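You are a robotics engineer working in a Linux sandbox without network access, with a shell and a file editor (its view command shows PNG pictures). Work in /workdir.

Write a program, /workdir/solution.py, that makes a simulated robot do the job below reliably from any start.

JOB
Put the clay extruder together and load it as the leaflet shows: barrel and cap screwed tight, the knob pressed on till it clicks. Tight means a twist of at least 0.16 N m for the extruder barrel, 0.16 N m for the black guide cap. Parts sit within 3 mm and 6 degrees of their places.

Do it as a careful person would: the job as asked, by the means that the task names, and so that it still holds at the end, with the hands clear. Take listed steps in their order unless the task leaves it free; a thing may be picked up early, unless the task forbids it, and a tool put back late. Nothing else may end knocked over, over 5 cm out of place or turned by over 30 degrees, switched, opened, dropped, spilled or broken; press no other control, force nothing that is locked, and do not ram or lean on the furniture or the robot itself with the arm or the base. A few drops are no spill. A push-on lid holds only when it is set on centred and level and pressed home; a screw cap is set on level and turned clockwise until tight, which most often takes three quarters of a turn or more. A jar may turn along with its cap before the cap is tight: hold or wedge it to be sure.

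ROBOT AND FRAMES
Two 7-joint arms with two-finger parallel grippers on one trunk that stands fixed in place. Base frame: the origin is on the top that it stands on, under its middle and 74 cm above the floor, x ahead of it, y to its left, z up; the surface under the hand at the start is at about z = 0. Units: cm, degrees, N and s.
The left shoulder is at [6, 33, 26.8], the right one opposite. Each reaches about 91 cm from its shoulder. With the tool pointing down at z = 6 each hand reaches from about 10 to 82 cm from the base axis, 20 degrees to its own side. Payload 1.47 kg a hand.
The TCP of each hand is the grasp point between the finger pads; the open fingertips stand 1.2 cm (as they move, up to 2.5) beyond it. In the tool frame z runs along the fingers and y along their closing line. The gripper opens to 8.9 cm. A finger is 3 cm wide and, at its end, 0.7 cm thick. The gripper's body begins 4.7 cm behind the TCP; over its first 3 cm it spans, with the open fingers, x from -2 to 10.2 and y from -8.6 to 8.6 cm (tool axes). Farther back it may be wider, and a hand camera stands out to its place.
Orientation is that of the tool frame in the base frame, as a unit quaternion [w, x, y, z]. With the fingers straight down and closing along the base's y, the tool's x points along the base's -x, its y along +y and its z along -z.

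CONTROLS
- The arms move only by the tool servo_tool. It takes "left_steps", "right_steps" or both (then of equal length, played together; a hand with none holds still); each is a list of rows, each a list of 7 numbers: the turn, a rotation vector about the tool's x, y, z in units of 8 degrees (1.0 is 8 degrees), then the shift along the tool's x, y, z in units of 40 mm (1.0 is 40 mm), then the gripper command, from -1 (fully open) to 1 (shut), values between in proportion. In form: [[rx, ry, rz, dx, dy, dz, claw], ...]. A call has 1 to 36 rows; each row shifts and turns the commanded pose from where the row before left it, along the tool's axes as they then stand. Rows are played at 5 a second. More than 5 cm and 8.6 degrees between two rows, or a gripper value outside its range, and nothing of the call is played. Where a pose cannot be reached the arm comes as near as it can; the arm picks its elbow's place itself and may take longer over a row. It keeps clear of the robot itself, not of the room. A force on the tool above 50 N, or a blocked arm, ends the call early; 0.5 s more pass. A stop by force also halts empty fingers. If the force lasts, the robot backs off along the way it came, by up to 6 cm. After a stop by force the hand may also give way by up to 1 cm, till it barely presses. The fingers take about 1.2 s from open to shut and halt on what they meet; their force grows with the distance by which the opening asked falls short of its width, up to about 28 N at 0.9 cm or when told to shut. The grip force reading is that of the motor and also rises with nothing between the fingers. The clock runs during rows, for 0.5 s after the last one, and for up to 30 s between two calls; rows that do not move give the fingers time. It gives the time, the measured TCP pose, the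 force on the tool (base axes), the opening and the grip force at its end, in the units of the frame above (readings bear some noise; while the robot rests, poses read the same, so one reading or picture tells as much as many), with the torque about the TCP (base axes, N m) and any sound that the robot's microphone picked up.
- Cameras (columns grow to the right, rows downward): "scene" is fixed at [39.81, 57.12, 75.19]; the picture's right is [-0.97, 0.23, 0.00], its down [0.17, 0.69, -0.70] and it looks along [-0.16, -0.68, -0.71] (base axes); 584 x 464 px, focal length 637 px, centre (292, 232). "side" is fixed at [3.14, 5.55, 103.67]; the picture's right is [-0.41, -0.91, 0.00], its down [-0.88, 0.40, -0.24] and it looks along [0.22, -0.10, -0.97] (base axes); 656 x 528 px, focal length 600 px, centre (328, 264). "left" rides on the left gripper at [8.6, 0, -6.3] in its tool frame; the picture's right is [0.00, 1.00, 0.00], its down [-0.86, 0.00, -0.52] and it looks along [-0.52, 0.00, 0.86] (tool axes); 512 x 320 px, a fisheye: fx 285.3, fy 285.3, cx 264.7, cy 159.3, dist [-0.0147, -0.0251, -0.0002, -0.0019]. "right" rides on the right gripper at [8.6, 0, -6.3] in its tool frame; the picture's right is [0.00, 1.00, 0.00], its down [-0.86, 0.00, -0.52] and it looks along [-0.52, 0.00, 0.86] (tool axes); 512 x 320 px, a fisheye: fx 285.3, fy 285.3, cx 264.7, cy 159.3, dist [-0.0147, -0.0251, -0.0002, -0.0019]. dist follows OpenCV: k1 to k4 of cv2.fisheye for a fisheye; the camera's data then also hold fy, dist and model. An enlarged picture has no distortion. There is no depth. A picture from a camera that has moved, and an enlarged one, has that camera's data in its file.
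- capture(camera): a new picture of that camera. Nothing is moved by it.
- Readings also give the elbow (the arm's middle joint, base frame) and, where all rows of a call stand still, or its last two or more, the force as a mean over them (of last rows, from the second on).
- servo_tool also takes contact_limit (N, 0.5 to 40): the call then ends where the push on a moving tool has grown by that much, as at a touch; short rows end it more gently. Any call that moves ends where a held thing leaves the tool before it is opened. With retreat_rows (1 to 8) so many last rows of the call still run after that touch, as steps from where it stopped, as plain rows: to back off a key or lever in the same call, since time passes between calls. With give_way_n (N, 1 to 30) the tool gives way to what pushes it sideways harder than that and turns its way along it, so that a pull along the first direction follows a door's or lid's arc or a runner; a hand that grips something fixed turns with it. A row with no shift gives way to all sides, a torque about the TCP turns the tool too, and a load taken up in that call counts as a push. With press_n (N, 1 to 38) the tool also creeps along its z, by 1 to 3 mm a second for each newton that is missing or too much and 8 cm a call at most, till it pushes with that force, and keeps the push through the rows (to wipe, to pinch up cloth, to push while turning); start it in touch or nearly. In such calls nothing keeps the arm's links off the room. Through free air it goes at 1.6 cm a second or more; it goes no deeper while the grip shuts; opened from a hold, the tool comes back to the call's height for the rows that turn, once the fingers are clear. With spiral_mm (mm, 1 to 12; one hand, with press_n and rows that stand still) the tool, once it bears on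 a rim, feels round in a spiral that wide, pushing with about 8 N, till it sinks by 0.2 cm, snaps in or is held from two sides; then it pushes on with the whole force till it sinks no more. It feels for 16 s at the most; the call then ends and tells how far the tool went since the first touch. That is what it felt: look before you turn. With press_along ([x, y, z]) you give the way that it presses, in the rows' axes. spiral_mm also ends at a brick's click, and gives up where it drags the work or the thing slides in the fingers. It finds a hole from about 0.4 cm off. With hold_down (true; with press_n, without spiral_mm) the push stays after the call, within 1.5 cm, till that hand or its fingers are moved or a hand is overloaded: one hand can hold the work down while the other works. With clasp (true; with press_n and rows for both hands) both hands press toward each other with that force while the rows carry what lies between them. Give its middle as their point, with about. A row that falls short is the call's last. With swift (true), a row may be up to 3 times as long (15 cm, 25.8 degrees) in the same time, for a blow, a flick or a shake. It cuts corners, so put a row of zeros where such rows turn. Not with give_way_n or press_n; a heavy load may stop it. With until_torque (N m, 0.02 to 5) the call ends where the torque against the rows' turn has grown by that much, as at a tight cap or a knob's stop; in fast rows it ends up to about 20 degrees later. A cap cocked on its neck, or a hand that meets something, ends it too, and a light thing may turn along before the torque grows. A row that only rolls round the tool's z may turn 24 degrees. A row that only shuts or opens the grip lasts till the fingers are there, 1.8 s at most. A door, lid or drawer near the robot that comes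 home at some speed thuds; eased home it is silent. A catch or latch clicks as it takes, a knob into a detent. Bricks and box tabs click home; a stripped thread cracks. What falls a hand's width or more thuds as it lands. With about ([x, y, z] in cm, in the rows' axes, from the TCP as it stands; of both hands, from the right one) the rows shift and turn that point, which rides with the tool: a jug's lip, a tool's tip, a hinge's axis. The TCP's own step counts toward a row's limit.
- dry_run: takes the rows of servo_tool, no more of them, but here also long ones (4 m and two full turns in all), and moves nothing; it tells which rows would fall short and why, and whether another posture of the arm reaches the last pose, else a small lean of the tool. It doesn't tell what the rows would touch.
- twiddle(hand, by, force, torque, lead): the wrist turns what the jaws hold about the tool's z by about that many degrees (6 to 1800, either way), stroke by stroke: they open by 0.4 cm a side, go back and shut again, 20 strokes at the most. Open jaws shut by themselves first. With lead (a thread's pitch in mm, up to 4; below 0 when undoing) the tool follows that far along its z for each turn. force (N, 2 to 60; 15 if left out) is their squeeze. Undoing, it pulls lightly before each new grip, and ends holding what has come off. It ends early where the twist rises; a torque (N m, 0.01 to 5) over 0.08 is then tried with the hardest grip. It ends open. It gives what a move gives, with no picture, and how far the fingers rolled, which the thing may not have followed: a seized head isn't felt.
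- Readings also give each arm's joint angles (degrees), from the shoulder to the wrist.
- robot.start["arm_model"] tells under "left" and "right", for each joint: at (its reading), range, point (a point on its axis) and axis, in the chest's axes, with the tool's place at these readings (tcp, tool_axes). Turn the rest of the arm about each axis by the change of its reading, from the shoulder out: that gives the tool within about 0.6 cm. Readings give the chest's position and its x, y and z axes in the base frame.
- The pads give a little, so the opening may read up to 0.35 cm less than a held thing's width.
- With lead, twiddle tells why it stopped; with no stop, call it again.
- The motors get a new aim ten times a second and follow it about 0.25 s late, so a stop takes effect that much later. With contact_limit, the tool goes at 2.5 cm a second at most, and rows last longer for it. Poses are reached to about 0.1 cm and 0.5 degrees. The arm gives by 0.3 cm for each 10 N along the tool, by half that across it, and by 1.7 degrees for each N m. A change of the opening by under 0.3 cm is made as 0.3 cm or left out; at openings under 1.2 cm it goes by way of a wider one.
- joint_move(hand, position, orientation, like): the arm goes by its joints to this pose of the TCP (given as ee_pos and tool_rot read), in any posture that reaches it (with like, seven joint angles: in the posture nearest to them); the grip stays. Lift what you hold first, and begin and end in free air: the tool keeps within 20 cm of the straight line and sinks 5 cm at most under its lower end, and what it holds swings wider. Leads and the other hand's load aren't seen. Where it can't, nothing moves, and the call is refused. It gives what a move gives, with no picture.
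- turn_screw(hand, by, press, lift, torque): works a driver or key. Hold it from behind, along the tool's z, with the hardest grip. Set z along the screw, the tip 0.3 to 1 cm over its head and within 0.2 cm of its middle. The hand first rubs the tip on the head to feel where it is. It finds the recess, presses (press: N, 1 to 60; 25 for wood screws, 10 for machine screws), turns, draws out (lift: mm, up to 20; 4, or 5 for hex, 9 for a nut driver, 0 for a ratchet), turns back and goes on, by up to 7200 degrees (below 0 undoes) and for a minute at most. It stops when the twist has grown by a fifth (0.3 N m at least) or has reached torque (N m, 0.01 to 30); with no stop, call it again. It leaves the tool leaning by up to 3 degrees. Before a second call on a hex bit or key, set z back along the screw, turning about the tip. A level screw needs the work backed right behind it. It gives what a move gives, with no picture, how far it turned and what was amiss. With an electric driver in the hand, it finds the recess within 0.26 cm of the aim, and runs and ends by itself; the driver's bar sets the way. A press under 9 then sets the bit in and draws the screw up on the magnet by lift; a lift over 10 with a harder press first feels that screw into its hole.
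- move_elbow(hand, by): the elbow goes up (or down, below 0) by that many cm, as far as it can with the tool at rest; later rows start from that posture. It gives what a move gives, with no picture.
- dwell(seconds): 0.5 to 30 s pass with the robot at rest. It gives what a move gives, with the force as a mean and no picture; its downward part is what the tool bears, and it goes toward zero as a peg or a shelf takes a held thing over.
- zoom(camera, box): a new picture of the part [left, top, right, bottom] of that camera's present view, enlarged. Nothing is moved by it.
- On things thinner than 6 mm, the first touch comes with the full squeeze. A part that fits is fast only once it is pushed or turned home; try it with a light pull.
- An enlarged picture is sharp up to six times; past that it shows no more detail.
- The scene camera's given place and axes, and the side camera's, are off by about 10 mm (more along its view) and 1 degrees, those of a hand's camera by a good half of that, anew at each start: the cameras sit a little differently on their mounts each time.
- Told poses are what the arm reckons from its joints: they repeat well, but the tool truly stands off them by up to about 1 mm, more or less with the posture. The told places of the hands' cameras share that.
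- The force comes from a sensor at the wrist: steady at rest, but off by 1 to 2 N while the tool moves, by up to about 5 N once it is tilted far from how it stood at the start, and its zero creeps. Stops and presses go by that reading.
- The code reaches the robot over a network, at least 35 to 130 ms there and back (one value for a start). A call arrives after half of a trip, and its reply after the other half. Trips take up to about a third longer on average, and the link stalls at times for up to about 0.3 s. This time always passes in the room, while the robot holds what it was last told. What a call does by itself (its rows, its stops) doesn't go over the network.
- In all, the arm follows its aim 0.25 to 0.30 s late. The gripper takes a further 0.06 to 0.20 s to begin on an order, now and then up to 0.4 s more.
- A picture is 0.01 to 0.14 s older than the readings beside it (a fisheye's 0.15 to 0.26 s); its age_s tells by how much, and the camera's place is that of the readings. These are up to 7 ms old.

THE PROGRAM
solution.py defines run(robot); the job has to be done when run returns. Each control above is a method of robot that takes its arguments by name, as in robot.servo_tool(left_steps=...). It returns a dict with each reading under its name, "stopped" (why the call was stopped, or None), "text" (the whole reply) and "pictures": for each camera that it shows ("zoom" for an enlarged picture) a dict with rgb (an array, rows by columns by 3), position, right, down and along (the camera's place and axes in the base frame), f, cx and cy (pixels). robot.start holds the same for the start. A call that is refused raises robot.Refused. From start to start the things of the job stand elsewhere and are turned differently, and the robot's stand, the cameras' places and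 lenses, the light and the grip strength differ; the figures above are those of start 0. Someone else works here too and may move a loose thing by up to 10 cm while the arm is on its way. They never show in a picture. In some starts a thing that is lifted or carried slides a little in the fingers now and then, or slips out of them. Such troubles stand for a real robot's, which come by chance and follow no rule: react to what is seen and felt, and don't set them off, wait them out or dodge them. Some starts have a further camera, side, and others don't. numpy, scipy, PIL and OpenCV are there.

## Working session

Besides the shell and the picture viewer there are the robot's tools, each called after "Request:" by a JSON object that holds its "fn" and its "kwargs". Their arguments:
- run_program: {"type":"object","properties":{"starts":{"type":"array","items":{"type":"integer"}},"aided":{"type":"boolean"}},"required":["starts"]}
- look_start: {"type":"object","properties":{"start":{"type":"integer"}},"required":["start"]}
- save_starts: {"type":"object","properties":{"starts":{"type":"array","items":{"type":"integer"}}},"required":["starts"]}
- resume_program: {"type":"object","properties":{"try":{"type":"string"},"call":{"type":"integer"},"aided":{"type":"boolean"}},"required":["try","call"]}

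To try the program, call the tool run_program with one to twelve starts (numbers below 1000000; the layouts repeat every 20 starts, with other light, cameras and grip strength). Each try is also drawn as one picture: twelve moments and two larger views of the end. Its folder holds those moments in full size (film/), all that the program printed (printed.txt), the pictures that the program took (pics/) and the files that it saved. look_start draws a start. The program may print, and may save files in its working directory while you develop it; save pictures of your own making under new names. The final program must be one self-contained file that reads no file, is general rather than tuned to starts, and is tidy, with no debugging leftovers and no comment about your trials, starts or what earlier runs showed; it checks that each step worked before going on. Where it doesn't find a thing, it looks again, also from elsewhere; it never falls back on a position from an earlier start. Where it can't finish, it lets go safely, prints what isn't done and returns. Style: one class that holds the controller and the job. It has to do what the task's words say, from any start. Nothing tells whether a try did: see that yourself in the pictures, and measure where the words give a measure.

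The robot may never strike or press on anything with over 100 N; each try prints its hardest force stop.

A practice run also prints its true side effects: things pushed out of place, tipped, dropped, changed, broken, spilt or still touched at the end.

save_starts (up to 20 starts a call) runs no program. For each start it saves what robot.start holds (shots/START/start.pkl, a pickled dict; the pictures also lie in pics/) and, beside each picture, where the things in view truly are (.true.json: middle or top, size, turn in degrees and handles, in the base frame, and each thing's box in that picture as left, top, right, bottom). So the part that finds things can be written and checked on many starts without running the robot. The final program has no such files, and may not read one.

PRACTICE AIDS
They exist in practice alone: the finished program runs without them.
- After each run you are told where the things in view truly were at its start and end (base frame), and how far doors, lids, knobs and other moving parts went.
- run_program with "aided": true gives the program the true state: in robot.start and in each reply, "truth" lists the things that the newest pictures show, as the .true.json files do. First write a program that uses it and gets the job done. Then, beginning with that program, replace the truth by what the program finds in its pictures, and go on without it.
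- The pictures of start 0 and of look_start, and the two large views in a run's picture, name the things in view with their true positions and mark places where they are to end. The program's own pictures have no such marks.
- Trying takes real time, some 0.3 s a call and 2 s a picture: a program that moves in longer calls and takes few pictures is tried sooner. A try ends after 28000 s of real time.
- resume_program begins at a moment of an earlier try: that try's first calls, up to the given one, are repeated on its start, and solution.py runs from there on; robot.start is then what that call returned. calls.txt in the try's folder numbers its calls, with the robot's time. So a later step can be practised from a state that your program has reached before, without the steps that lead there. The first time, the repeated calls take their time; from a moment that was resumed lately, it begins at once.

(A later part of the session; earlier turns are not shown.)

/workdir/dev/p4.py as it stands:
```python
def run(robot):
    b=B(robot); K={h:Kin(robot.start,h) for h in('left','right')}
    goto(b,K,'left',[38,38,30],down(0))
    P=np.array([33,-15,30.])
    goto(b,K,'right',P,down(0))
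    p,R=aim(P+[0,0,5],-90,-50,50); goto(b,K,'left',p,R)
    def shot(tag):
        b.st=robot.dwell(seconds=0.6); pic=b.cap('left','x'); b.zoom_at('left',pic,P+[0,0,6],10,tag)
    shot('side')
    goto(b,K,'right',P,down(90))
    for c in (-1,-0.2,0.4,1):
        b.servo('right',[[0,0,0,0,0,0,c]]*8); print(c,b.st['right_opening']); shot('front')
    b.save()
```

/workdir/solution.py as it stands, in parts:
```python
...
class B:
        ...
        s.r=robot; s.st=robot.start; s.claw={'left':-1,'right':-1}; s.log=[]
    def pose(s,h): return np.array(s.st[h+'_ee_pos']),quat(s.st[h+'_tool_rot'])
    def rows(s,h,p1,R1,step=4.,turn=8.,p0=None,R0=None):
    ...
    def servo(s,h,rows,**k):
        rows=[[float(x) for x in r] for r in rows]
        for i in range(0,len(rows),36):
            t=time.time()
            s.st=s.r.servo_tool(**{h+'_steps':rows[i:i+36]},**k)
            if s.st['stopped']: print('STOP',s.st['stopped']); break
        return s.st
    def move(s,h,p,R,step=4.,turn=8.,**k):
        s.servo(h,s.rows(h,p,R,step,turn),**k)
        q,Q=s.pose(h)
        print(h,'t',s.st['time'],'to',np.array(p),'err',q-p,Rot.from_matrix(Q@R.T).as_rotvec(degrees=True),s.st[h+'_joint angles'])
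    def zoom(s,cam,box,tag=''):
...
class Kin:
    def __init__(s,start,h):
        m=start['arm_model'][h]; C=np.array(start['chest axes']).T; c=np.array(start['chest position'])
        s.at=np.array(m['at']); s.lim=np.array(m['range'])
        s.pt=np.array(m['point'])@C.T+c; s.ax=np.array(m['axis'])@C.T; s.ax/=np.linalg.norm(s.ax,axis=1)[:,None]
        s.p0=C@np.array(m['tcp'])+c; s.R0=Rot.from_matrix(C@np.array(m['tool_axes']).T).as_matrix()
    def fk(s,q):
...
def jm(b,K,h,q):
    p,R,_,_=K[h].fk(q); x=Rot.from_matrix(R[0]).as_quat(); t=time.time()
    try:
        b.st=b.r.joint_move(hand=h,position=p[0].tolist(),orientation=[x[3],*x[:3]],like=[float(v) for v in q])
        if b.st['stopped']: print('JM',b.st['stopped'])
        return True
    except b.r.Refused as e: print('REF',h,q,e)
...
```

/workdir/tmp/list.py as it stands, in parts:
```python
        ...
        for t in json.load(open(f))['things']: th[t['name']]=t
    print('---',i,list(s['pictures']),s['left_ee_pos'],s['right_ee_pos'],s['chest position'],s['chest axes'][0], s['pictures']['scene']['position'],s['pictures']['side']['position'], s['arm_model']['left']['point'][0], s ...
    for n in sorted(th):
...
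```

View /workdir/tmp/g.png

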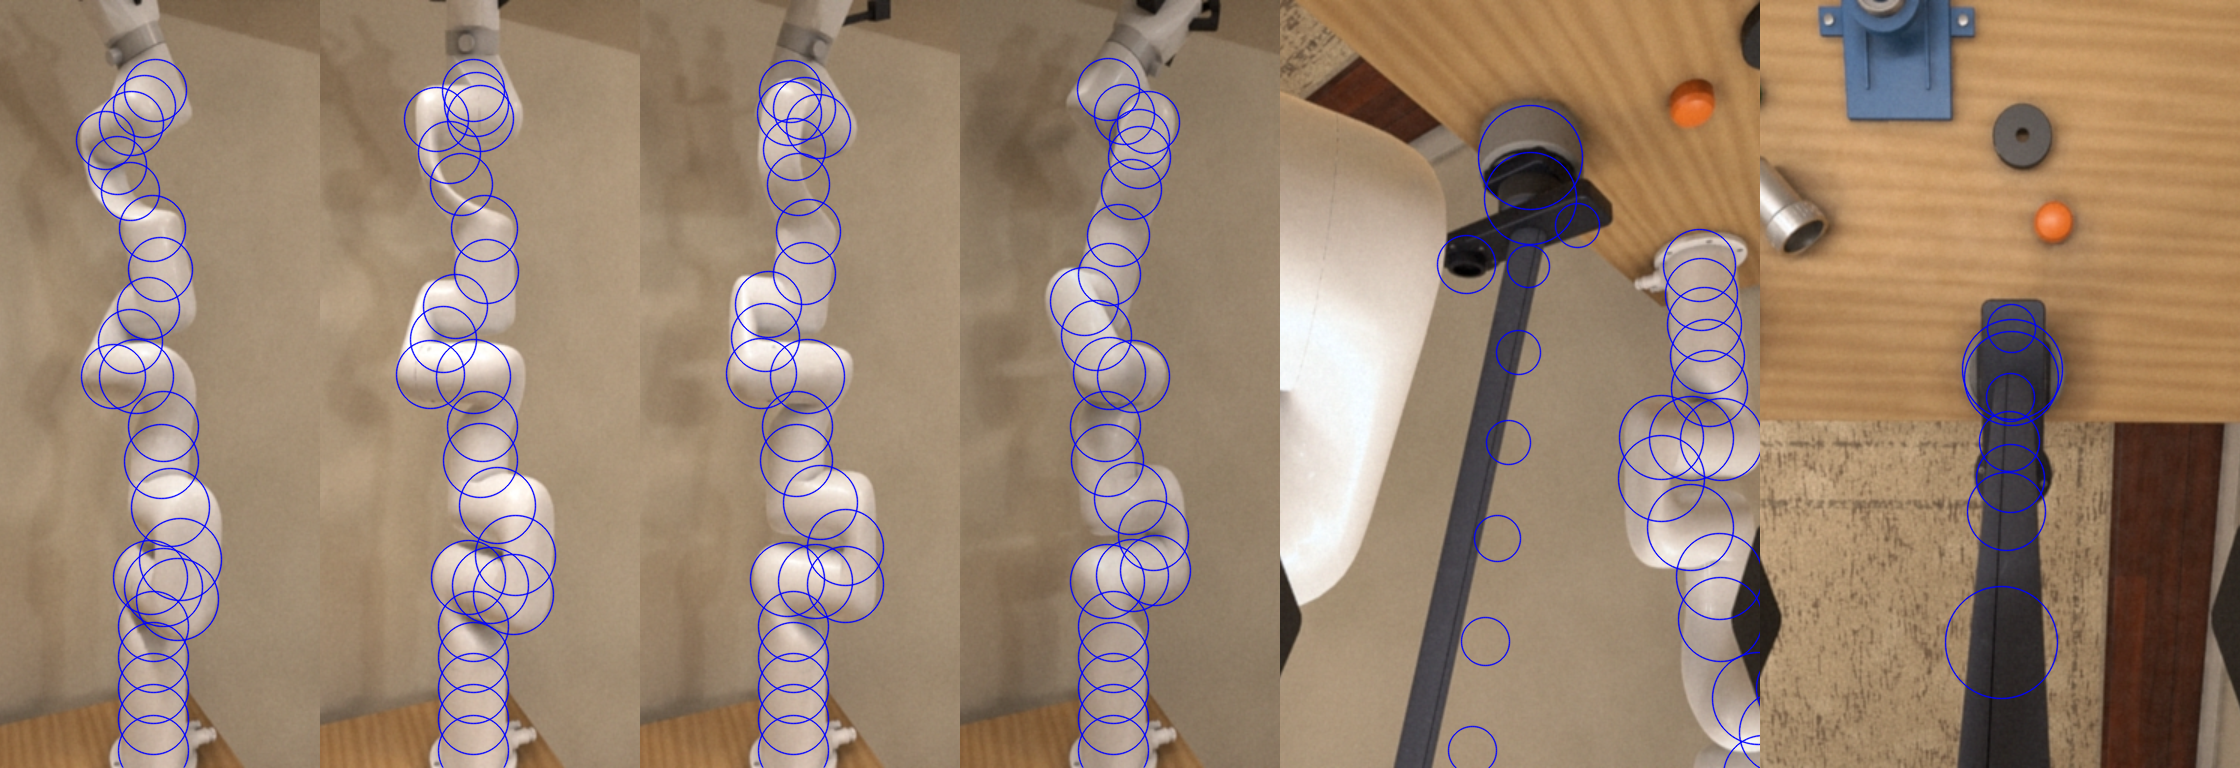

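```bash
cd /workdir; mkdir -p src
cat > src/a_head.py <<'E'
"""Put the clay extruder together and load it, in the order of its leaflet.

Units are cm, degrees, N and N m. A pose is a 4 x 4 matrix in the base frame; a
part's own frame has its origin under its middle and its z along its axis.
"""
import heapq
from types import SimpleNamespace

import cv2
import numpy as np
from scipy.spatial import ConvexHull
from scipy.spatial.transform import Rotation

HANDS = ("left", "right")
OTHER = {"left": "right", "right": "left"}
UP = np.array([0.0, 0.0, 1.0])
WIDE_OPEN = 8.88
TRAVEL_FLOOR = 8.0  # hands and loads travel above every loose thing


class Trouble(Exception):
    """A step did not go as it should."""


def pose(shift=(0, 0, 0), turn=(0, 0, 0)):
    """The pose with this origin and this rotation vector."""
    matrix = np.eye(4)
    matrix[:3, :3] = Rotation.from_rotvec(np.radians(turn)).as_matrix()
    matrix[:3, 3] = shift
    return matrix


def turn_of(matrix):
    """The rotation vector of a pose."""
    return Rotation.from_matrix(matrix[..., :3, :3]).as_rotvec(degrees=True)


def apply(matrix, points):
    """Points carried by a pose, or by each of a stack of poses."""
    return points @ np.swapaxes(matrix[..., :3, :3], -1, -2) + matrix[..., None, :3, 3]


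def moved(matrix, shift):
    """A pose shifted along the base's axes."""
    return pose(shift) @ matrix


def downward(point, yaw, tilt=0.0):
    """A tool pose with the fingers down, leant by tilt about their closing line."""
    return pose(point, (0, 0, yaw)) @ pose(turn=(0, 180 + tilt, 0))


def heading(vector):
    return np.degrees(np.arctan2(vector[1], vector[0]))


def lathe(*profile, centre=(0.0, 0.0)):
    """Corners of the convex body of revolution through these (radius, height)."""
    angle = np.linspace(0, 2 * np.pi, 64, endpoint=False)
    return np.vstack([np.c_[centre[0] + r * np.cos(angle), centre[1] + r * np.sin(angle),
                            np.full(len(angle), z)] for r, z in profile])


def slab(xs, ys, zs, corner=0.06):
    """Corners of a box whose upright edges are rounded."""
    ring = lathe((corner, 0.0))[::2, :2]
    ring += np.where(ring >= 0, [xs[1] - corner, ys[1] - corner], [xs[0] + corner, ys[0] + corner])
    return np.vstack([np.c_[ring, np.full(len(ring), z)] for z in zs])


def prism(at, half=(0.0, 0.0), rounding=0.0, heights=(0.0, 1.0), offset=0.0):
    """An upright obstacle: a rectangle round a pose's origin, grown by rounding."""
    axis = at[:2, 0] / np.linalg.norm(at[:2, 0])
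    return [*(at[:2, 3] + offset * axis), *axis, *half, rounding, *heights]


def fingertip(opening):
    """How far the fingertips stand beyond the TCP; they swing on 5.5 cm links."""
    return np.sqrt(5.5 ** 2 - (opening / 2 - 0.9) ** 2) - 3.0


# The right arm as spheres (link, x, y, z from its foot with all joints at zero, radius).
# The left arm is its mirror image.
ARM_SPHERES = np.array([
    (0, 0, 0, 3, 5.2), (0, 0, 0, 8, 5.2), (0, 0, 0, 13, 5.2), (0, 0, 0, 18, 5.2),
    (1, 0, 0, 23, 5.2), (1, 0, -1, 26.8, 5.5), (1, 0, 6.5, 26.8, 5.5),
    (2, 0, 7, 33, 5.5), (2, 0, 6, 40, 5.5), (2, 0, 0, 41, 5.5),
    (3, 0, 0, 48, 5.3), (3, 2, 0, 53, 5.3), (3, 5.25, 0, 56, 5.5),
    (4, 5.25, -6.5, 56, 5.2), (4, 1.5, -6, 61, 5), (4, -2.5, -5, 66, 5), (4, -2.5, 0, 66, 5),
    (4, -2.5, 0, 71, 4.8), (5, -2.5, 0, 76, 4.8), (5, -2.5, -3.5, 81, 4.4),
    (5, -2.5, -6, 86, 4.2), (5, -2.5, -6, 90.3, 4.4),
    (6, -2.5, 2, 90.3, 4.8), (6, -6.3, 0, 91.5, 4.6), (6, -10.1, 0, 93, 4.6)])
MAST_SPHERES = np.array([(-0.24 * (z - 12), 0, z, 2.8) for z in range(13, 110, 3)])
ROBOT_PRISMS = [prism(pose(), rounding=5.1, heights=(0, 10)),
                prism(pose(), (8.6, 2.3), 0.5, (9.5, 12.7), offset=-2.4)]
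# The hand camera in the tool frame: its x is the picture's right, its z the line of sight.
CAMERA = np.array([[0, -0.8557, -0.5175, 8.6], [1, 0, 0, 0], [0, -0.5175, 0.8557, -6.3], [0, 0, 0, 1]])
E
cat > src/c_motion.py <<'E'

    # ---- kinematics ----

    def read_arm(self, hand):
        """One arm's joints, tool and spheres as they stand at the start."""
        start = self.robot.start
        model = start["arm_model"][hand]
        chest = pose(start["chest position"])
        chest[:3, :3] = np.array(start["chest axes"]).T
        axes = np.array(model["axis"]) @ chest[:3, :3].T
        axes /= np.linalg.norm(axes, axis=1, keepdims=True)
        tool = pose(model["tcp"], Rotation.from_matrix(np.array(model["tool_axes"]).T).as_rotvec(degrees=True))
        arm = SimpleNamespace(at=np.array(model["at"]), limits=np.array(model["range"]), axes=axes,
                              points=apply(chest, np.array(model["point"])), tool=chest @ tool)
        arm.foot = arm.points[0] * [1, 1, 0]
        upright = self.links(arm, np.zeros((1, 7)))[0, ARM_SPHERES[:, 0].astype(int)]
        centres = ARM_SPHERES[:, 1:4] * [1, -np.sign(arm.foot[1]), 1] + arm.foot
        arm.centres = apply(np.linalg.inv(upright), centres[:, None])
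        return arm

    @staticmethod
    def links(arm, joints):
        """For each row of joint angles, how each link has moved since the start."""
        frames = np.tile(np.eye(4), (len(joints), 8, 1, 1))
        turns = np.radians(joints - arm.at)[..., None] * arm.axes
        turns = Rotation.from_rotvec(turns.reshape(-1, 3)).as_matrix().reshape(-1, 7, 3, 3)
        frames[:, 1:, :3, :3] = turns
        frames[:, 1:, :3, 3] = arm.points - np.einsum("njab,jb->nja", turns, arm.points)
        for joint in range(1, 8):
            frames[:, joint] = frames[:, joint - 1] @ frames[:, joint]
        return frames

    def tools(self, hand, joints):
        arm = self.arms[hand]
        return self.links(arm, np.atleast_2d(joints))[:, 7] @ arm.tool

    def solve(self, hand, joints, goals, freedom=1.0, rounds=12):
        """Joint angles near those given that put the tool at the goals, and whether they do."""
        arm = self.arms[hand]
        joints = np.array(joints, float)
        for _ in range(rounds):
            frames = self.links(arm, joints)
            tool = frames[:, 7] @ arm.tool
            axes = np.einsum("njab,jb->nja", frames[:, :7, :3, :3], arm.axes)
            points = apply(frames[:, :7], arm.points[:, None])[:, :, 0]
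            twist = turn_of(goals[..., :3, :3] @ np.swapaxes(tool[:, :3, :3], 1, 2))
            error = np.c_[goals[..., :3, 3] - tool[:, :3, 3], 30 * np.radians(twist)]
            slope = np.concatenate([np.cross(axes, tool[:, None, :3, 3] - points), 30 * axes], axis=2)
            slope *= np.reshape(freedom, (-1, 1))
            pull = np.linalg.solve(np.swapaxes(slope, 1, 2) @ slope + np.eye(6), error[..., None])
            step = np.degrees(slope @ pull)[..., 0] * freedom
            joints += step * 30 / np.maximum(np.abs(step).max(axis=1, keepdims=True), 30)
        return joints, np.linalg.norm(error, axis=1) < 0.1

    def postures(self, hand, goals):
        """Several postures for each goal, with the elbow in different places."""
        arm = self.arms[hand]
        seeds = np.array([[-swivel, 0, swivel, 100, 0, wrist, 0]
                          for swivel, wrist in ((0, 80), (30, 80), (-30, 80), (60, 80), (-60, 80), (0, -20))])
        owner = np.repeat(np.arange(len(goals)), len(seeds))
        joints = np.tile(seeds, (len(goals), 1)).astype(float)
        wrists = goals[owner, :3, 3] - 24 * goals[owner, :3, 2] - arm.foot
        joints[:, 0] += heading(wrists.T) * arm.axes[0, 2]
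        tool = self.tools(hand, joints)
        across = np.einsum("na,nab->bn", goals[owner, :3, 0], tool[:, :3, :2])
        joints[:, 6] = heading(across) * np.sign(arm.axes[6] @ arm.tool[:3, 2])
        joints, _ = self.solve(hand, joints, goals[owner], np.array([1, 1, 0.15, 1, 1, 1, 1]), rounds=14)
        joints, reached = self.solve(hand, joints, goals[owner], rounds=4)
        joints = (joints + 180) % 360 - 180
        good = reached & (self.joint_room(hand, joints) > 0)
        return joints[good], owner[good]

    def joint_room(self, hand, joints):
        """Degrees left to the nearest joint limit, less a reserve."""
        limits = self.arms[hand].limits
        return np.minimum(joints - limits[:, 0], limits[:, 1] - joints).min(axis=-1) - 6

    # ---- clearance ----

    @staticmethod
    def hand_spheres(opening, load=None):
        """The gripper, its camera and its load as spheres (x, y, z, radius) in the tool frame."""
        tip, pad = fingertip(opening), opening / 2
        finger = [(x, pad + 0.4, tip - back, 0.5) for x in (-1.1, 0, 1.1) for back in (0.5, 1.6, 2.8)]
        finger += [(0, pad + 0.6, tip - 2, 1.0), (0, pad + 1, tip - 4.4, 1.5), (0, pad + 2.7, tip - 5.9, 1.3),
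                   (0, pad + 3.7, tip - 6.3 - opening / 6, 1.5), (0.5, 2.7, -7, 2.9), (0, 1.8, -11.5, 3.8)]
        middle = [(0.5, 0, -7, 2.9), (0, 0, -16, 4.6), (-4.2, 0, -9.9, 2.5), (6, 0, -10.7, 1.3), (9.2, 0, -8.2, 2.1)]
        spheres = np.vstack([finger, np.array(finger) * [1, -1, 1, 1], middle])
        if load is not None:
            filling = PARTS[load.name].spheres
            spheres = np.vstack([spheres, np.c_[apply(load.pose, filling[:, :3]), filling[:, 3]]])
        return spheres

    def arm_spheres(self, hand, joints):
        """Centres of one arm's spheres for each row of joint angles, and its tool poses."""
        arm = self.arms[hand]
        frames = self.links(arm, np.atleast_2d(joints))
        centres = apply(frames[:, ARM_SPHERES[:, 0].astype(int)], arm.centres)[:, :, 0]
        return centres, frames[:, 7] @ arm.tool

    def body(self, hand):
        """One arm with its hand, as spheres where it now stands."""
        centres, _ = self.arm_spheres(hand, self.joints(hand))
        spheres = self.hand_spheres(self.opening(hand))
        return np.vstack([np.c_[centres[0], ARM_SPHERES[:, 4]],
                          np.c_[apply(self.tool(hand), spheres[:, :3]), spheres[:, 3]]])

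    def prisms(self, skip=()):
        """Everything low that stands on the table, except what is named."""
        found = ROBOT_PRISMS + [prism(pose(arm.foot), rounding=6.4, heights=(0, 1.5)) for arm in self.arms.values()]
        if self.stand is not None and "stand" not in skip:
            found += [prism(self.stand, (7.35, 5), 0, (0, 1.1), offset=-1.15),
                      prism(self.stand, (1.2, 7.2), 0, (0, 0.9)), prism(self.stand, (2.3, 1.6), 0, (0, 5.9), 3.5),
                      prism(self.stand, rounding=3.2, heights=(4.8, 6.9))]
        for name, at in self.things.items():
            if name not in skip:
                found += self.footprint(name, at)
        return np.array(found)

    @staticmethod
    def footprint(name, at):
        """A part at a pose, as one prism for each of its convex pieces."""
        found = []
        for piece in PARTS[name].pieces:
            corners = apply(at, piece)
            middle, size, yaw = cv2.minAreaRect(corners[:, :2].astype(np.float32))
            rounding = min(size) / 2 if name != "dish" and abs(at[2, 2]) > 0.9 else 0.0
            found.append(prism(pose((*middle, 0), (0, 0, yaw)), np.array(size) / 2 - rounding, rounding,
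                               (corners[:, 2].min(), corners[:, 2].max())))
        return found

    def room(self):
        """Half planes round the area that the robot and the things show to be free of walls."""
        discs = [(*arm.foot[:2], 14) for arm in self.arms.values()] + self.start_discs
        discs += [(*at[:2, 3], 16) for at in self.things.values()]
        ring = np.vstack([lathe((r, 0), centre=(x, y))[::4, :2] for x, y, r in discs])
        behind = np.array([-1.0, 0.0]) if self.stand is None else -self.stand[:2, 0]
        return ConvexHull(np.vstack([ring, ring + 40 * behind])).equations

    def gaps(self, hand, centres, radii, skip=(), floor=0.0):
        """For each set of spheres, its least distance from all but the hand's own arm."""
        x, y, z = np.moveaxis(centres.astype(np.float32), -1, 0)
        gap = z - floor
        for px, py, cos, sin, half_x, half_y, rounding, low, high in self.prisms(skip).astype(np.float32):
            along = np.abs((x - px) * cos + (y - py) * sin) - half_x
            across = np.abs((y - py) * cos - (x - px) * sin) - half_y
            side = np.hypot(np.maximum(along, 0), np.maximum(across, 0)) - rounding
            gap = np.minimum(gap, np.hypot(np.maximum(side, 0), np.maximum(np.maximum(low - z, z - high), 0)))
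        walls = self.room()
        gap = np.minimum(gap, 2 - (centres[..., :2] @ walls[:, :2].T + walls[:, 2]).max(axis=-1))
        if self.leaflet is not None:
            faces = ConvexHull(apply(self.leaflet, LEAFLET)).equations
            gap = np.minimum(gap, (centres @ faces[:, :3].T + faces[:, 3]).max(axis=-1) - 0.7)
        others = np.vstack([self.body(OTHER[hand]), MAST_SPHERES])
        squares = (centres ** 2).sum(-1)[..., None] - 2 * centres @ others[:, :3].T + (others[:, :3] ** 2).sum(-1)
        gap = np.minimum(gap, (np.sqrt(np.maximum(squares, 0)) - others[:, 3]).min(axis=-1) - 0.5)
        return (gap - radii).min(axis=-1)

    def arm_gaps(self, hand, joints, spheres):
        """Clearance of the arm's links from the room, and of its far end from its own shoulder."""
        centres, tools = self.arm_spheres(hand, joints)
        link, radii = ARM_SPHERES[:, 0], ARM_SPHERES[:, 4]
        outer = self.gaps(hand, centres[:, link >= 2], radii[link >= 2] + 1, floor=TRAVEL_FLOOR - 2)
        far = np.concatenate([centres[:, link >= 5], apply(tools, spheres[:, :3])], axis=1)
        far_radii = np.r_[radii[link >= 5], spheres[:, 3]]
        spans = np.linalg.norm(far[:, :, None] - centres[:, None, link <= 2], axis=-1)
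        return np.minimum(outer, (spans - far_radii[:, None] - radii[link <= 2]).min(axis=(1, 2)) - 0.5), tools

    def travel_gaps(self, hand, joints):
        """Clearance of the whole arm with its load, as it must be kept on the way."""
        spheres = self.hand_spheres(self.opening(hand), self.loads[hand])
        gap, tools = self.arm_gaps(hand, joints, spheres)
        floor = TRAVEL_FLOOR if self.leaflet is not None else 27.0
        return np.minimum(gap, self.gaps(hand, apply(tools, spheres[:, :3]), spheres[:, 3], floor=floor - 1.5))

    # ---- planning ----

    def rank(self, hand, paths, costs, spheres, skip=(), least=0.2, tries=40):
        """Of several tool paths, those that this arm can follow: (cost, index, first posture), best first."""
        paths = np.asarray(paths)
        between = paths[:, :-1].copy()
        between[..., 3] = (between[..., 3] + paths[:, 1:, :, 3]) / 2
        centres = apply(np.concatenate([paths, between], axis=1), spheres[:, :3])
        gap = self.gaps(hand, centres, spheres[:, 3], skip, floor=-50).min(axis=1)
        clear = (gap > least) & ((centres[..., 2] - spheres[:, 3]).min(axis=(1, 2)) > -0.05)
        costs = np.asarray(costs) + 2 * np.maximum(2 - gap, 0) ** 2
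        kept = np.array([index for index in np.argsort(costs) if clear[index]][:tries], int)
        if not len(kept):
            return []
        joints, owner = self.postures(hand, paths[kept, -1])
        owner = kept[owner]
        gap, room = np.full(len(owner), np.inf), np.full(len(owner), np.inf)
        for stage in reversed(range(paths.shape[1] if len(owner) else 0)):
            joints, reached = self.solve(hand, joints, paths[owner, stage])
            gap = np.minimum(gap, self.arm_gaps(hand, joints, spheres)[0])
            room = np.minimum(room, np.where(reached, self.joint_room(hand, joints), -1))
            room = np.minimum(room, joints[:, 3] - 25)  # a stretched elbow steers badly
        cost = costs[owner] + 0.5 * np.maximum(3 - gap, 0) ** 2 + 0.01 * np.maximum(25 - room, 0) ** 2
        cost += 0.004 * np.abs(joints - self.joints(hand)).sum(axis=1) + 0.01 * np.abs(joints[:, [2, 4]]).sum(axis=1)
        best = {}
        for row in np.argsort(cost):
            if gap[row] > 0 and room[row] > 0:
                best.setdefault(owner[row], (cost[row], owner[row], joints[row]))
        return list(best.values())

    def route(self, hand, goal):
        """Postures to pass through, each joined to the next by a clear straight line of the joints."""
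        nodes = np.array([self.joints(hand), goal])
        ends = self.travel_gaps(hand, nodes)

        def clear(a, b):
            share = np.linspace(0, 1, int(np.abs(nodes[a] - nodes[b]).max() / 2) + 3)[:, None]
            line = nodes[a] + share * (nodes[b] - nodes[a])
            from_ends = np.abs(line[:, None] - nodes[:2]).max(axis=2)
            need = np.minimum((ends - 0.2 + from_ends / 15).min(axis=1), 1.5)
            return (self.travel_gaps(hand, line) > need).all()

        if clear(0, 1):
            return [goal]
        tools = self.tools(hand, nodes)
        shifts = [(0, 0, 6), (0, 0, 14), (0, 0, 24), (8, 0, 12), (-8, 0, 12), (0, 10, 12), (0, -10, 12)]
        near, reached = self.solve(hand, np.repeat(nodes, len(shifts), axis=0),
                                   np.array([moved(tool, shift) for tool in tools for shift in shifts]))
        middle = nodes.mean(axis=0)
        blends = middle + (nodes[1] - middle) * self.random.uniform(-1.1, 1.1, (120, 7))
        blends += self.random.normal(0, 1, (120, 7)) * [20, 20, 10, 25, 10, 20, 30]
        extra = np.vstack([near[reached], blends])
        extra = extra[(self.joint_room(hand, extra) > 0) & (self.travel_gaps(hand, extra) > 0.3)]
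        nodes = np.vstack([nodes, extra[:60]])
        lengths = np.linalg.norm((nodes[:, None] - nodes) * [1, 1, 1, 1, 0.7, 0.7, 0.3], axis=2)
        queue, done = [(0.0, 0.0, [0])], set()
        for _ in range(600):
            if not queue:
                break
            _, length, chain = heapq.heappop(queue)
            last = chain[-1]
            if last in done or (len(chain) > 1 and not clear(chain[-2], last)):
                continue
            if last == 1:
                return list(nodes[chain[1:]])
            done.add(last)
            for node in set(range(len(nodes))) - done:
                further = length + lengths[last, node] + 15
                heapq.heappush(queue, (further + 1.5 * lengths[node, 1], further, chain + [node]))
        return None

    # ---- moving ----

    def call(self, control, **arguments):
        """Run a control and keep its readings."""
        try:
            reply = getattr(self.robot, control)(**arguments)
        except self.robot.Refused as refusal:
            raise Trouble(f"{control} was refused ({refusal})") from refusal
        if "left_ee_pos" in reply:
            self.state = reply
        return reply

    def tool(self, hand):
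        w, x, y, z = self.state[hand + "_tool_rot"]
        return pose(self.state[hand + "_ee_pos"], Rotation.from_quat([x, y, z, w]).as_rotvec(degrees=True))

    def joints(self, hand):
        return np.array(self.state[hand + "_joint angles"])

    def opening(self, hand):
        return self.state[hand + "_opening"]

    def rest(self, seconds=0.5):
        self.call("dwell", seconds=seconds)

    def rows(self, hand, goal, stride=3.0, start=None):
        """Rows that take the tool to the goal in a straight line, stride cm at a time."""
        start = self.tool(hand) if start is None else start
        twist, shift = turn_of(np.linalg.inv(start) @ goal), goal[:3, 3] - start[:3, 3]
        count = int(max(np.linalg.norm(shift) / stride, np.linalg.norm(twist) / 6)) + 1
        axes = [(start @ pose(turn=twist * row / count))[:3, :3] for row in range(count)]
        return [[*(twist / count / 8).tolist(), *(shift @ turned / count / 4).tolist(), self.claws[hand]]
                for turned in axes]

    def still(self, hand, count):
        return [[0.0] * 6 + [self.claws[hand]]] * count

    def play(self, hand, rows, **options):
        """Play rows; tells why they were stopped, if they were."""
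        for first in range(0, len(rows), 36):
            stopped = self.call("servo_tool", **{hand + "_steps": rows[first:first + 36]}, **options)["stopped"]
            if stopped:
                return stopped
        return None

    def move(self, hand, goal, stride=3.0, within=0.5, **options):
        """Take the tool straight to a pose through free air."""
        for _ in range(3):
            stopped = self.play(hand, self.rows(hand, goal, stride) + self.still(hand, 2), **options)
            if stopped:
                raise Trouble(f"the {hand} hand was stopped: {stopped}")
            miss = np.linalg.inv(self.tool(hand)) @ goal
            miss = np.linalg.norm(miss[:3, 3]) + 0.05 * np.linalg.norm(turn_of(miss))
            if miss < within:
                return
        if miss > max(within, 0.15):
            raise Trouble(f"the {hand} hand falls short by {miss:.1f} cm")

    def set_opening(self, hand, opening):
        """Ask the fingers for an opening and wait till they rest."""
        self.claws[hand] = float(np.clip(1 - 2 * opening / WIDE_OPEN, -1, 1))
        self.play(hand, self.still(hand, 3))

    def travel(self, hand, goal):
        """Take the arm to a posture by a clear route, with the other arm out of the way."""
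        if self.busy != hand:
            if self.busy is not None:
                self.park(self.busy)
            self.busy = hand
        self.follow(hand, goal)

    def follow(self, hand, goal):
        route = self.route(hand, goal)
        if route is None:
            raise Trouble(f"no clear route for the {hand} arm")
        for posture in route:
            start = self.joints(hand)
            for step in self.legs(hand, start, posture):
                tool = self.tools(hand, step)[0]
                x, y, z, w = Rotation.from_matrix(tool[:3, :3]).as_quat().tolist()
                stopped = self.call("joint_move", hand=hand, position=tool[:3, 3].tolist(),
                                    orientation=[w, x, y, z], like=step.tolist())["stopped"]
                if stopped:
                    raise Trouble(f"the {hand} arm was stopped: {stopped}")

    def legs(self, hand, start, goal):
        """Cut a line of the joints into legs along which the tool goes nearly straight."""
        share = np.linspace(0, 1, 9)[:, None]
        points = self.tools(hand, start + share * (goal - start))[:, :3, 3]
        if np.linalg.norm(points - points[0] - share * (points[-1] - points[0]), axis=1).max() < 4.5:
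            return [goal]
        middle = (start + goal) / 2
        return self.legs(hand, start, middle) + self.legs(hand, middle, goal)

    def park(self, hand):
        """Fold an arm up high over its own foot."""
        arm = self.arms[hand]
        inward = -np.sign(arm.foot[1]) * arm.axes[0, 2]
        choices = np.array([[inward * swing, lean, 0, bend, 0, 60, np.clip(self.joints(hand)[6], -150, 150)]
                            for swing in (0, 12, 25) for lean, bend in ((-30, 75), (-20, 60))])
        gaps = np.minimum(self.travel_gaps(hand, choices), 2.5)
        self.follow(hand, choices[np.argmax(gaps)])
        if self.busy == hand:
            self.busy = None
E
cat > src/b_parts.py <<'E'
PARTS = {}
LEAFLET = np.zeros((4, 3))


class Extruder:
    """Controller and job."""

    def __init__(self, robot):
        self.robot = robot
        self.state = robot.start
        self.random = np.random.default_rng(0)
        self.arms = {hand: self.read_arm(hand) for hand in HANDS}
        self.claws = {hand: -1.0 for hand in HANDS}
        self.loads = {hand: None for hand in HANDS}
        self.mounts = {hand: np.eye(4) for hand in HANDS}
        self.busy = None
        self.stand = self.leaflet = None
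        self.things = {}
        self.start_discs = [(x, y, r + 2) for hand in HANDS for x, y, _, r in self.body(hand)]
E
cat > dev/p6.py <<'E'

import pickle,time
def aim(self,hand,point,distance,tilts,yaws=range(0,360,30)):
    paths=[];costs=[]
    for yaw in yaws:
        for k,tilt in enumerate(tilts):
            T=downward((0,0,0),yaw,tilt); cam=T@CAMERA
            paths.append([moved(T,np.array(point)-cam[:3,3]-distance*cam[:3,2])]); costs.append(k+abs((yaw+180)%360-180)/30)
    t=time.process_time()
    plans=self.rank(hand,paths,costs,self.hand_spheres(self.opening(hand)))
    print(hand,point,len(plans),plans[0][0].round(1),plans[0][2].round(),round(time.process_time()-t,2))
    self.travel(hand,plans[0][2]); self.rest()
def run(robot):
    e=Extruder(robot); log=[]
    print(e.joints('left'),e.joints('right'))
    for h in HANDS:
        e.move(h,moved(e.tool(h),(0,0,max(34-e.tool(h)[2,3],0))))
    e.park('right'); print(e.joints('right'),e.tool('right')[:3,3],e.state['time'])
    for h,pts in (('left',((30,24,0),(30,-4,0))),('right',((30,-24,0),(22,4,0)))):
        for p in pts:
            aim(e,h,p,52,(25,10))
            pic=e.call('capture',camera=h)['pictures'][h]
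            z=e.call('zoom',camera=h,box=[105,0,425,320])
            log.append(dict(hand=h,pic=pic,zoom=z['pictures']['zoom'],st={k:v for k,v in e.state.items() if k!='pictures'},truth=z.get('truth')))
    print(e.state['time'])
    pickle.dump(log,open('log.pkl','wb'))
E
cat src/a_head.py src/b_parts.py src/c_motion.py dev/p6.py > solution.py
```

```text
(no output)
```

Request:
{"fn": "run_program", "kwargs": {"starts": [15,7], "aided": true}}

```text
start 15: the program ran to its end; ended at 40 s after 26 calls; force stops 0; side effects: none; picture: runs/008_start15/film.png
truly, at the start (base frame, cm): catch dish middle [47.6, 44.4, 0.9], turned -65.0 degrees; red die middle [43.5, 22.1, 0.7], turned 168.0 degrees; brown clay plug middle [38.4, -8.3, 1.2], turned 73.0 degrees; white clay plug middle [47.2, -11.0, 1.2], turned -122.0 degrees; plunger middle [38.0, -1.8, 3.4], turned 174.0 degrees; extruder barrel middle [15.9, 22.6, 2.5], turned 41.0 degrees; black guide cap middle [22.4, -0.7, 0.8], turned -114.0 degrees; orange palm knob middle [14.6, -3.8, 1.1], turned -121.0 degrees; yellow die middle [27.5, 40.0, 0.7], turned -90.0 degrees; green die middle [26.5, 26.0, 0.7], turned -90.0 degrees; clay extruder leaflet middle [63.0, 11.8, 13.3], turned -94.0 degrees
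truly, at the end (base frame, cm): catch dish middle [47.6, 44.4, 0.9], turned -65.0 degrees; red die middle [43.5, 22.1, 0.7], turned 168.0 degrees; brown clay plug middle [38.4, -8.3, 1.2], turned 73.0 degrees; white clay plug middle [47.2, -11.0, 1.2], turned -122.0 degrees; plunger middle [38.0, -1.8, 3.4], turned 174.0 degrees; extruder barrel middle [15.9, 22.6, 2.5], turned 41.0 degrees; black guide cap middle [22.4, -0.7, 0.8], turned -114.0 degrees; orange palm knob middle [14.6, -3.8, 1.1], turned -121.0 degrees
[-56.9 -37.6  39.5 128.5  23.   82.8 153.2] [  28.1    1.6    6.6   93.7   -0.2   84.7 -145.4]
[  25.7  -20.2   -0.3   60.7   -0.5   59.6 -145.2] [ 39.34 -17.43  90.36] 7.3
left (30, 24, 0) 24 1.8 [-74. -47.  49. 100.  23. 134. 152.] 0.05
left (30, -4, 0) 24 2.4 [  46.    9.   -0.   74.   19.  114. -128.] 0.05
right (30, -24, 0) 7 5.0 [-46. -65.  24. 121.  20. 129. 155.] 0.03
right (22, 4, 0) 24 2.3 [  54.   -2.   -0.   88.   21.  108. -122.] 0.05
40.0

start 7: the program ran to its end; ended at 34 s after 27 calls; force stops 0; side effects: none; picture: runs/008_start7/film.png
truly, at the start (base frame, cm): catch dish middle [26.4, 17.7, 0.9], turned 144.0 degrees; red die middle [11.2, -5.3, 0.7], turned 12.0 degrees; brown clay plug middle [42.5, -28.1, 1.2], turned -96.0 degrees; white clay plug middle [46.9, -42.7, 1.2], turned -115.0 degrees; plunger middle [47.7, -32.7, 3.4], turned -169.0 degrees; extruder barrel middle [24.6, -2.8, 2.5], turned 2.0 degrees; black guide cap middle [34.4, -48.8, 0.8], turned -43.0 degrees; orange palm knob middle [22.2, -41.4, 1.1], turned 27.0 degrees; clay extruder leaflet middle [55.0, 0.0, 13.3], turned -59.0 degrees; green die middle [18.0, -8.8, 0.7], turned -45.0 degrees
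truly, at the end (base frame, cm): catch dish middle [26.4, 17.7, 0.9], turned 144.0 degrees; red die middle [11.2, -5.3, 0.7], turned 12.0 degrees; brown clay plug middle [42.5, -28.1, 1.2], turned -96.0 degrees; white clay plug middle [46.9, -42.7, 1.2], turned -115.0 degrees; plunger middle [47.7, -32.7, 3.4], turned -169.0 degrees; extruder barrel middle [24.6, -2.8, 2.5], turned 2.0 degrees; black guide cap middle [34.4, -48.8, 0.8], turned -43.0 degrees; orange palm knob middle [22.2, -41.4, 1.1], turned 27.0 degrees; yellow die middle [8.8, 1.8, 0.7], turned -45.0 degrees; green die middle [18.0, -8.8, 0.7], turned -45.0 degrees
[  28.6   12.    14.4   96.2   -3.1   72.2 -136.4] [-61.  -24.5  26.2 128.6  11.   73.9 140. ]
[ -1.6 -30.1   0.5  75.3   1.3  59.9 139.4] [ 40.52 -33.07  85.33] 7.6
left (30, 24, 0) 8 4.6 [ -22.  -51.   28.  120.   32.  111. -114.] 0.03
left (30, -4, 0) 24 1.1 [  46.    9.   -0.   74.   19.  114. -128.] 0.05
right (30, -24, 0) 18 2.7 [   5.  -25.   -0.  108.   16.  116. -140.] 0.04
right (22, 4, 0) 24 0.7 [  54.   -2.   -0.   88.   21.  108. -122.] 0.06
33.3
```

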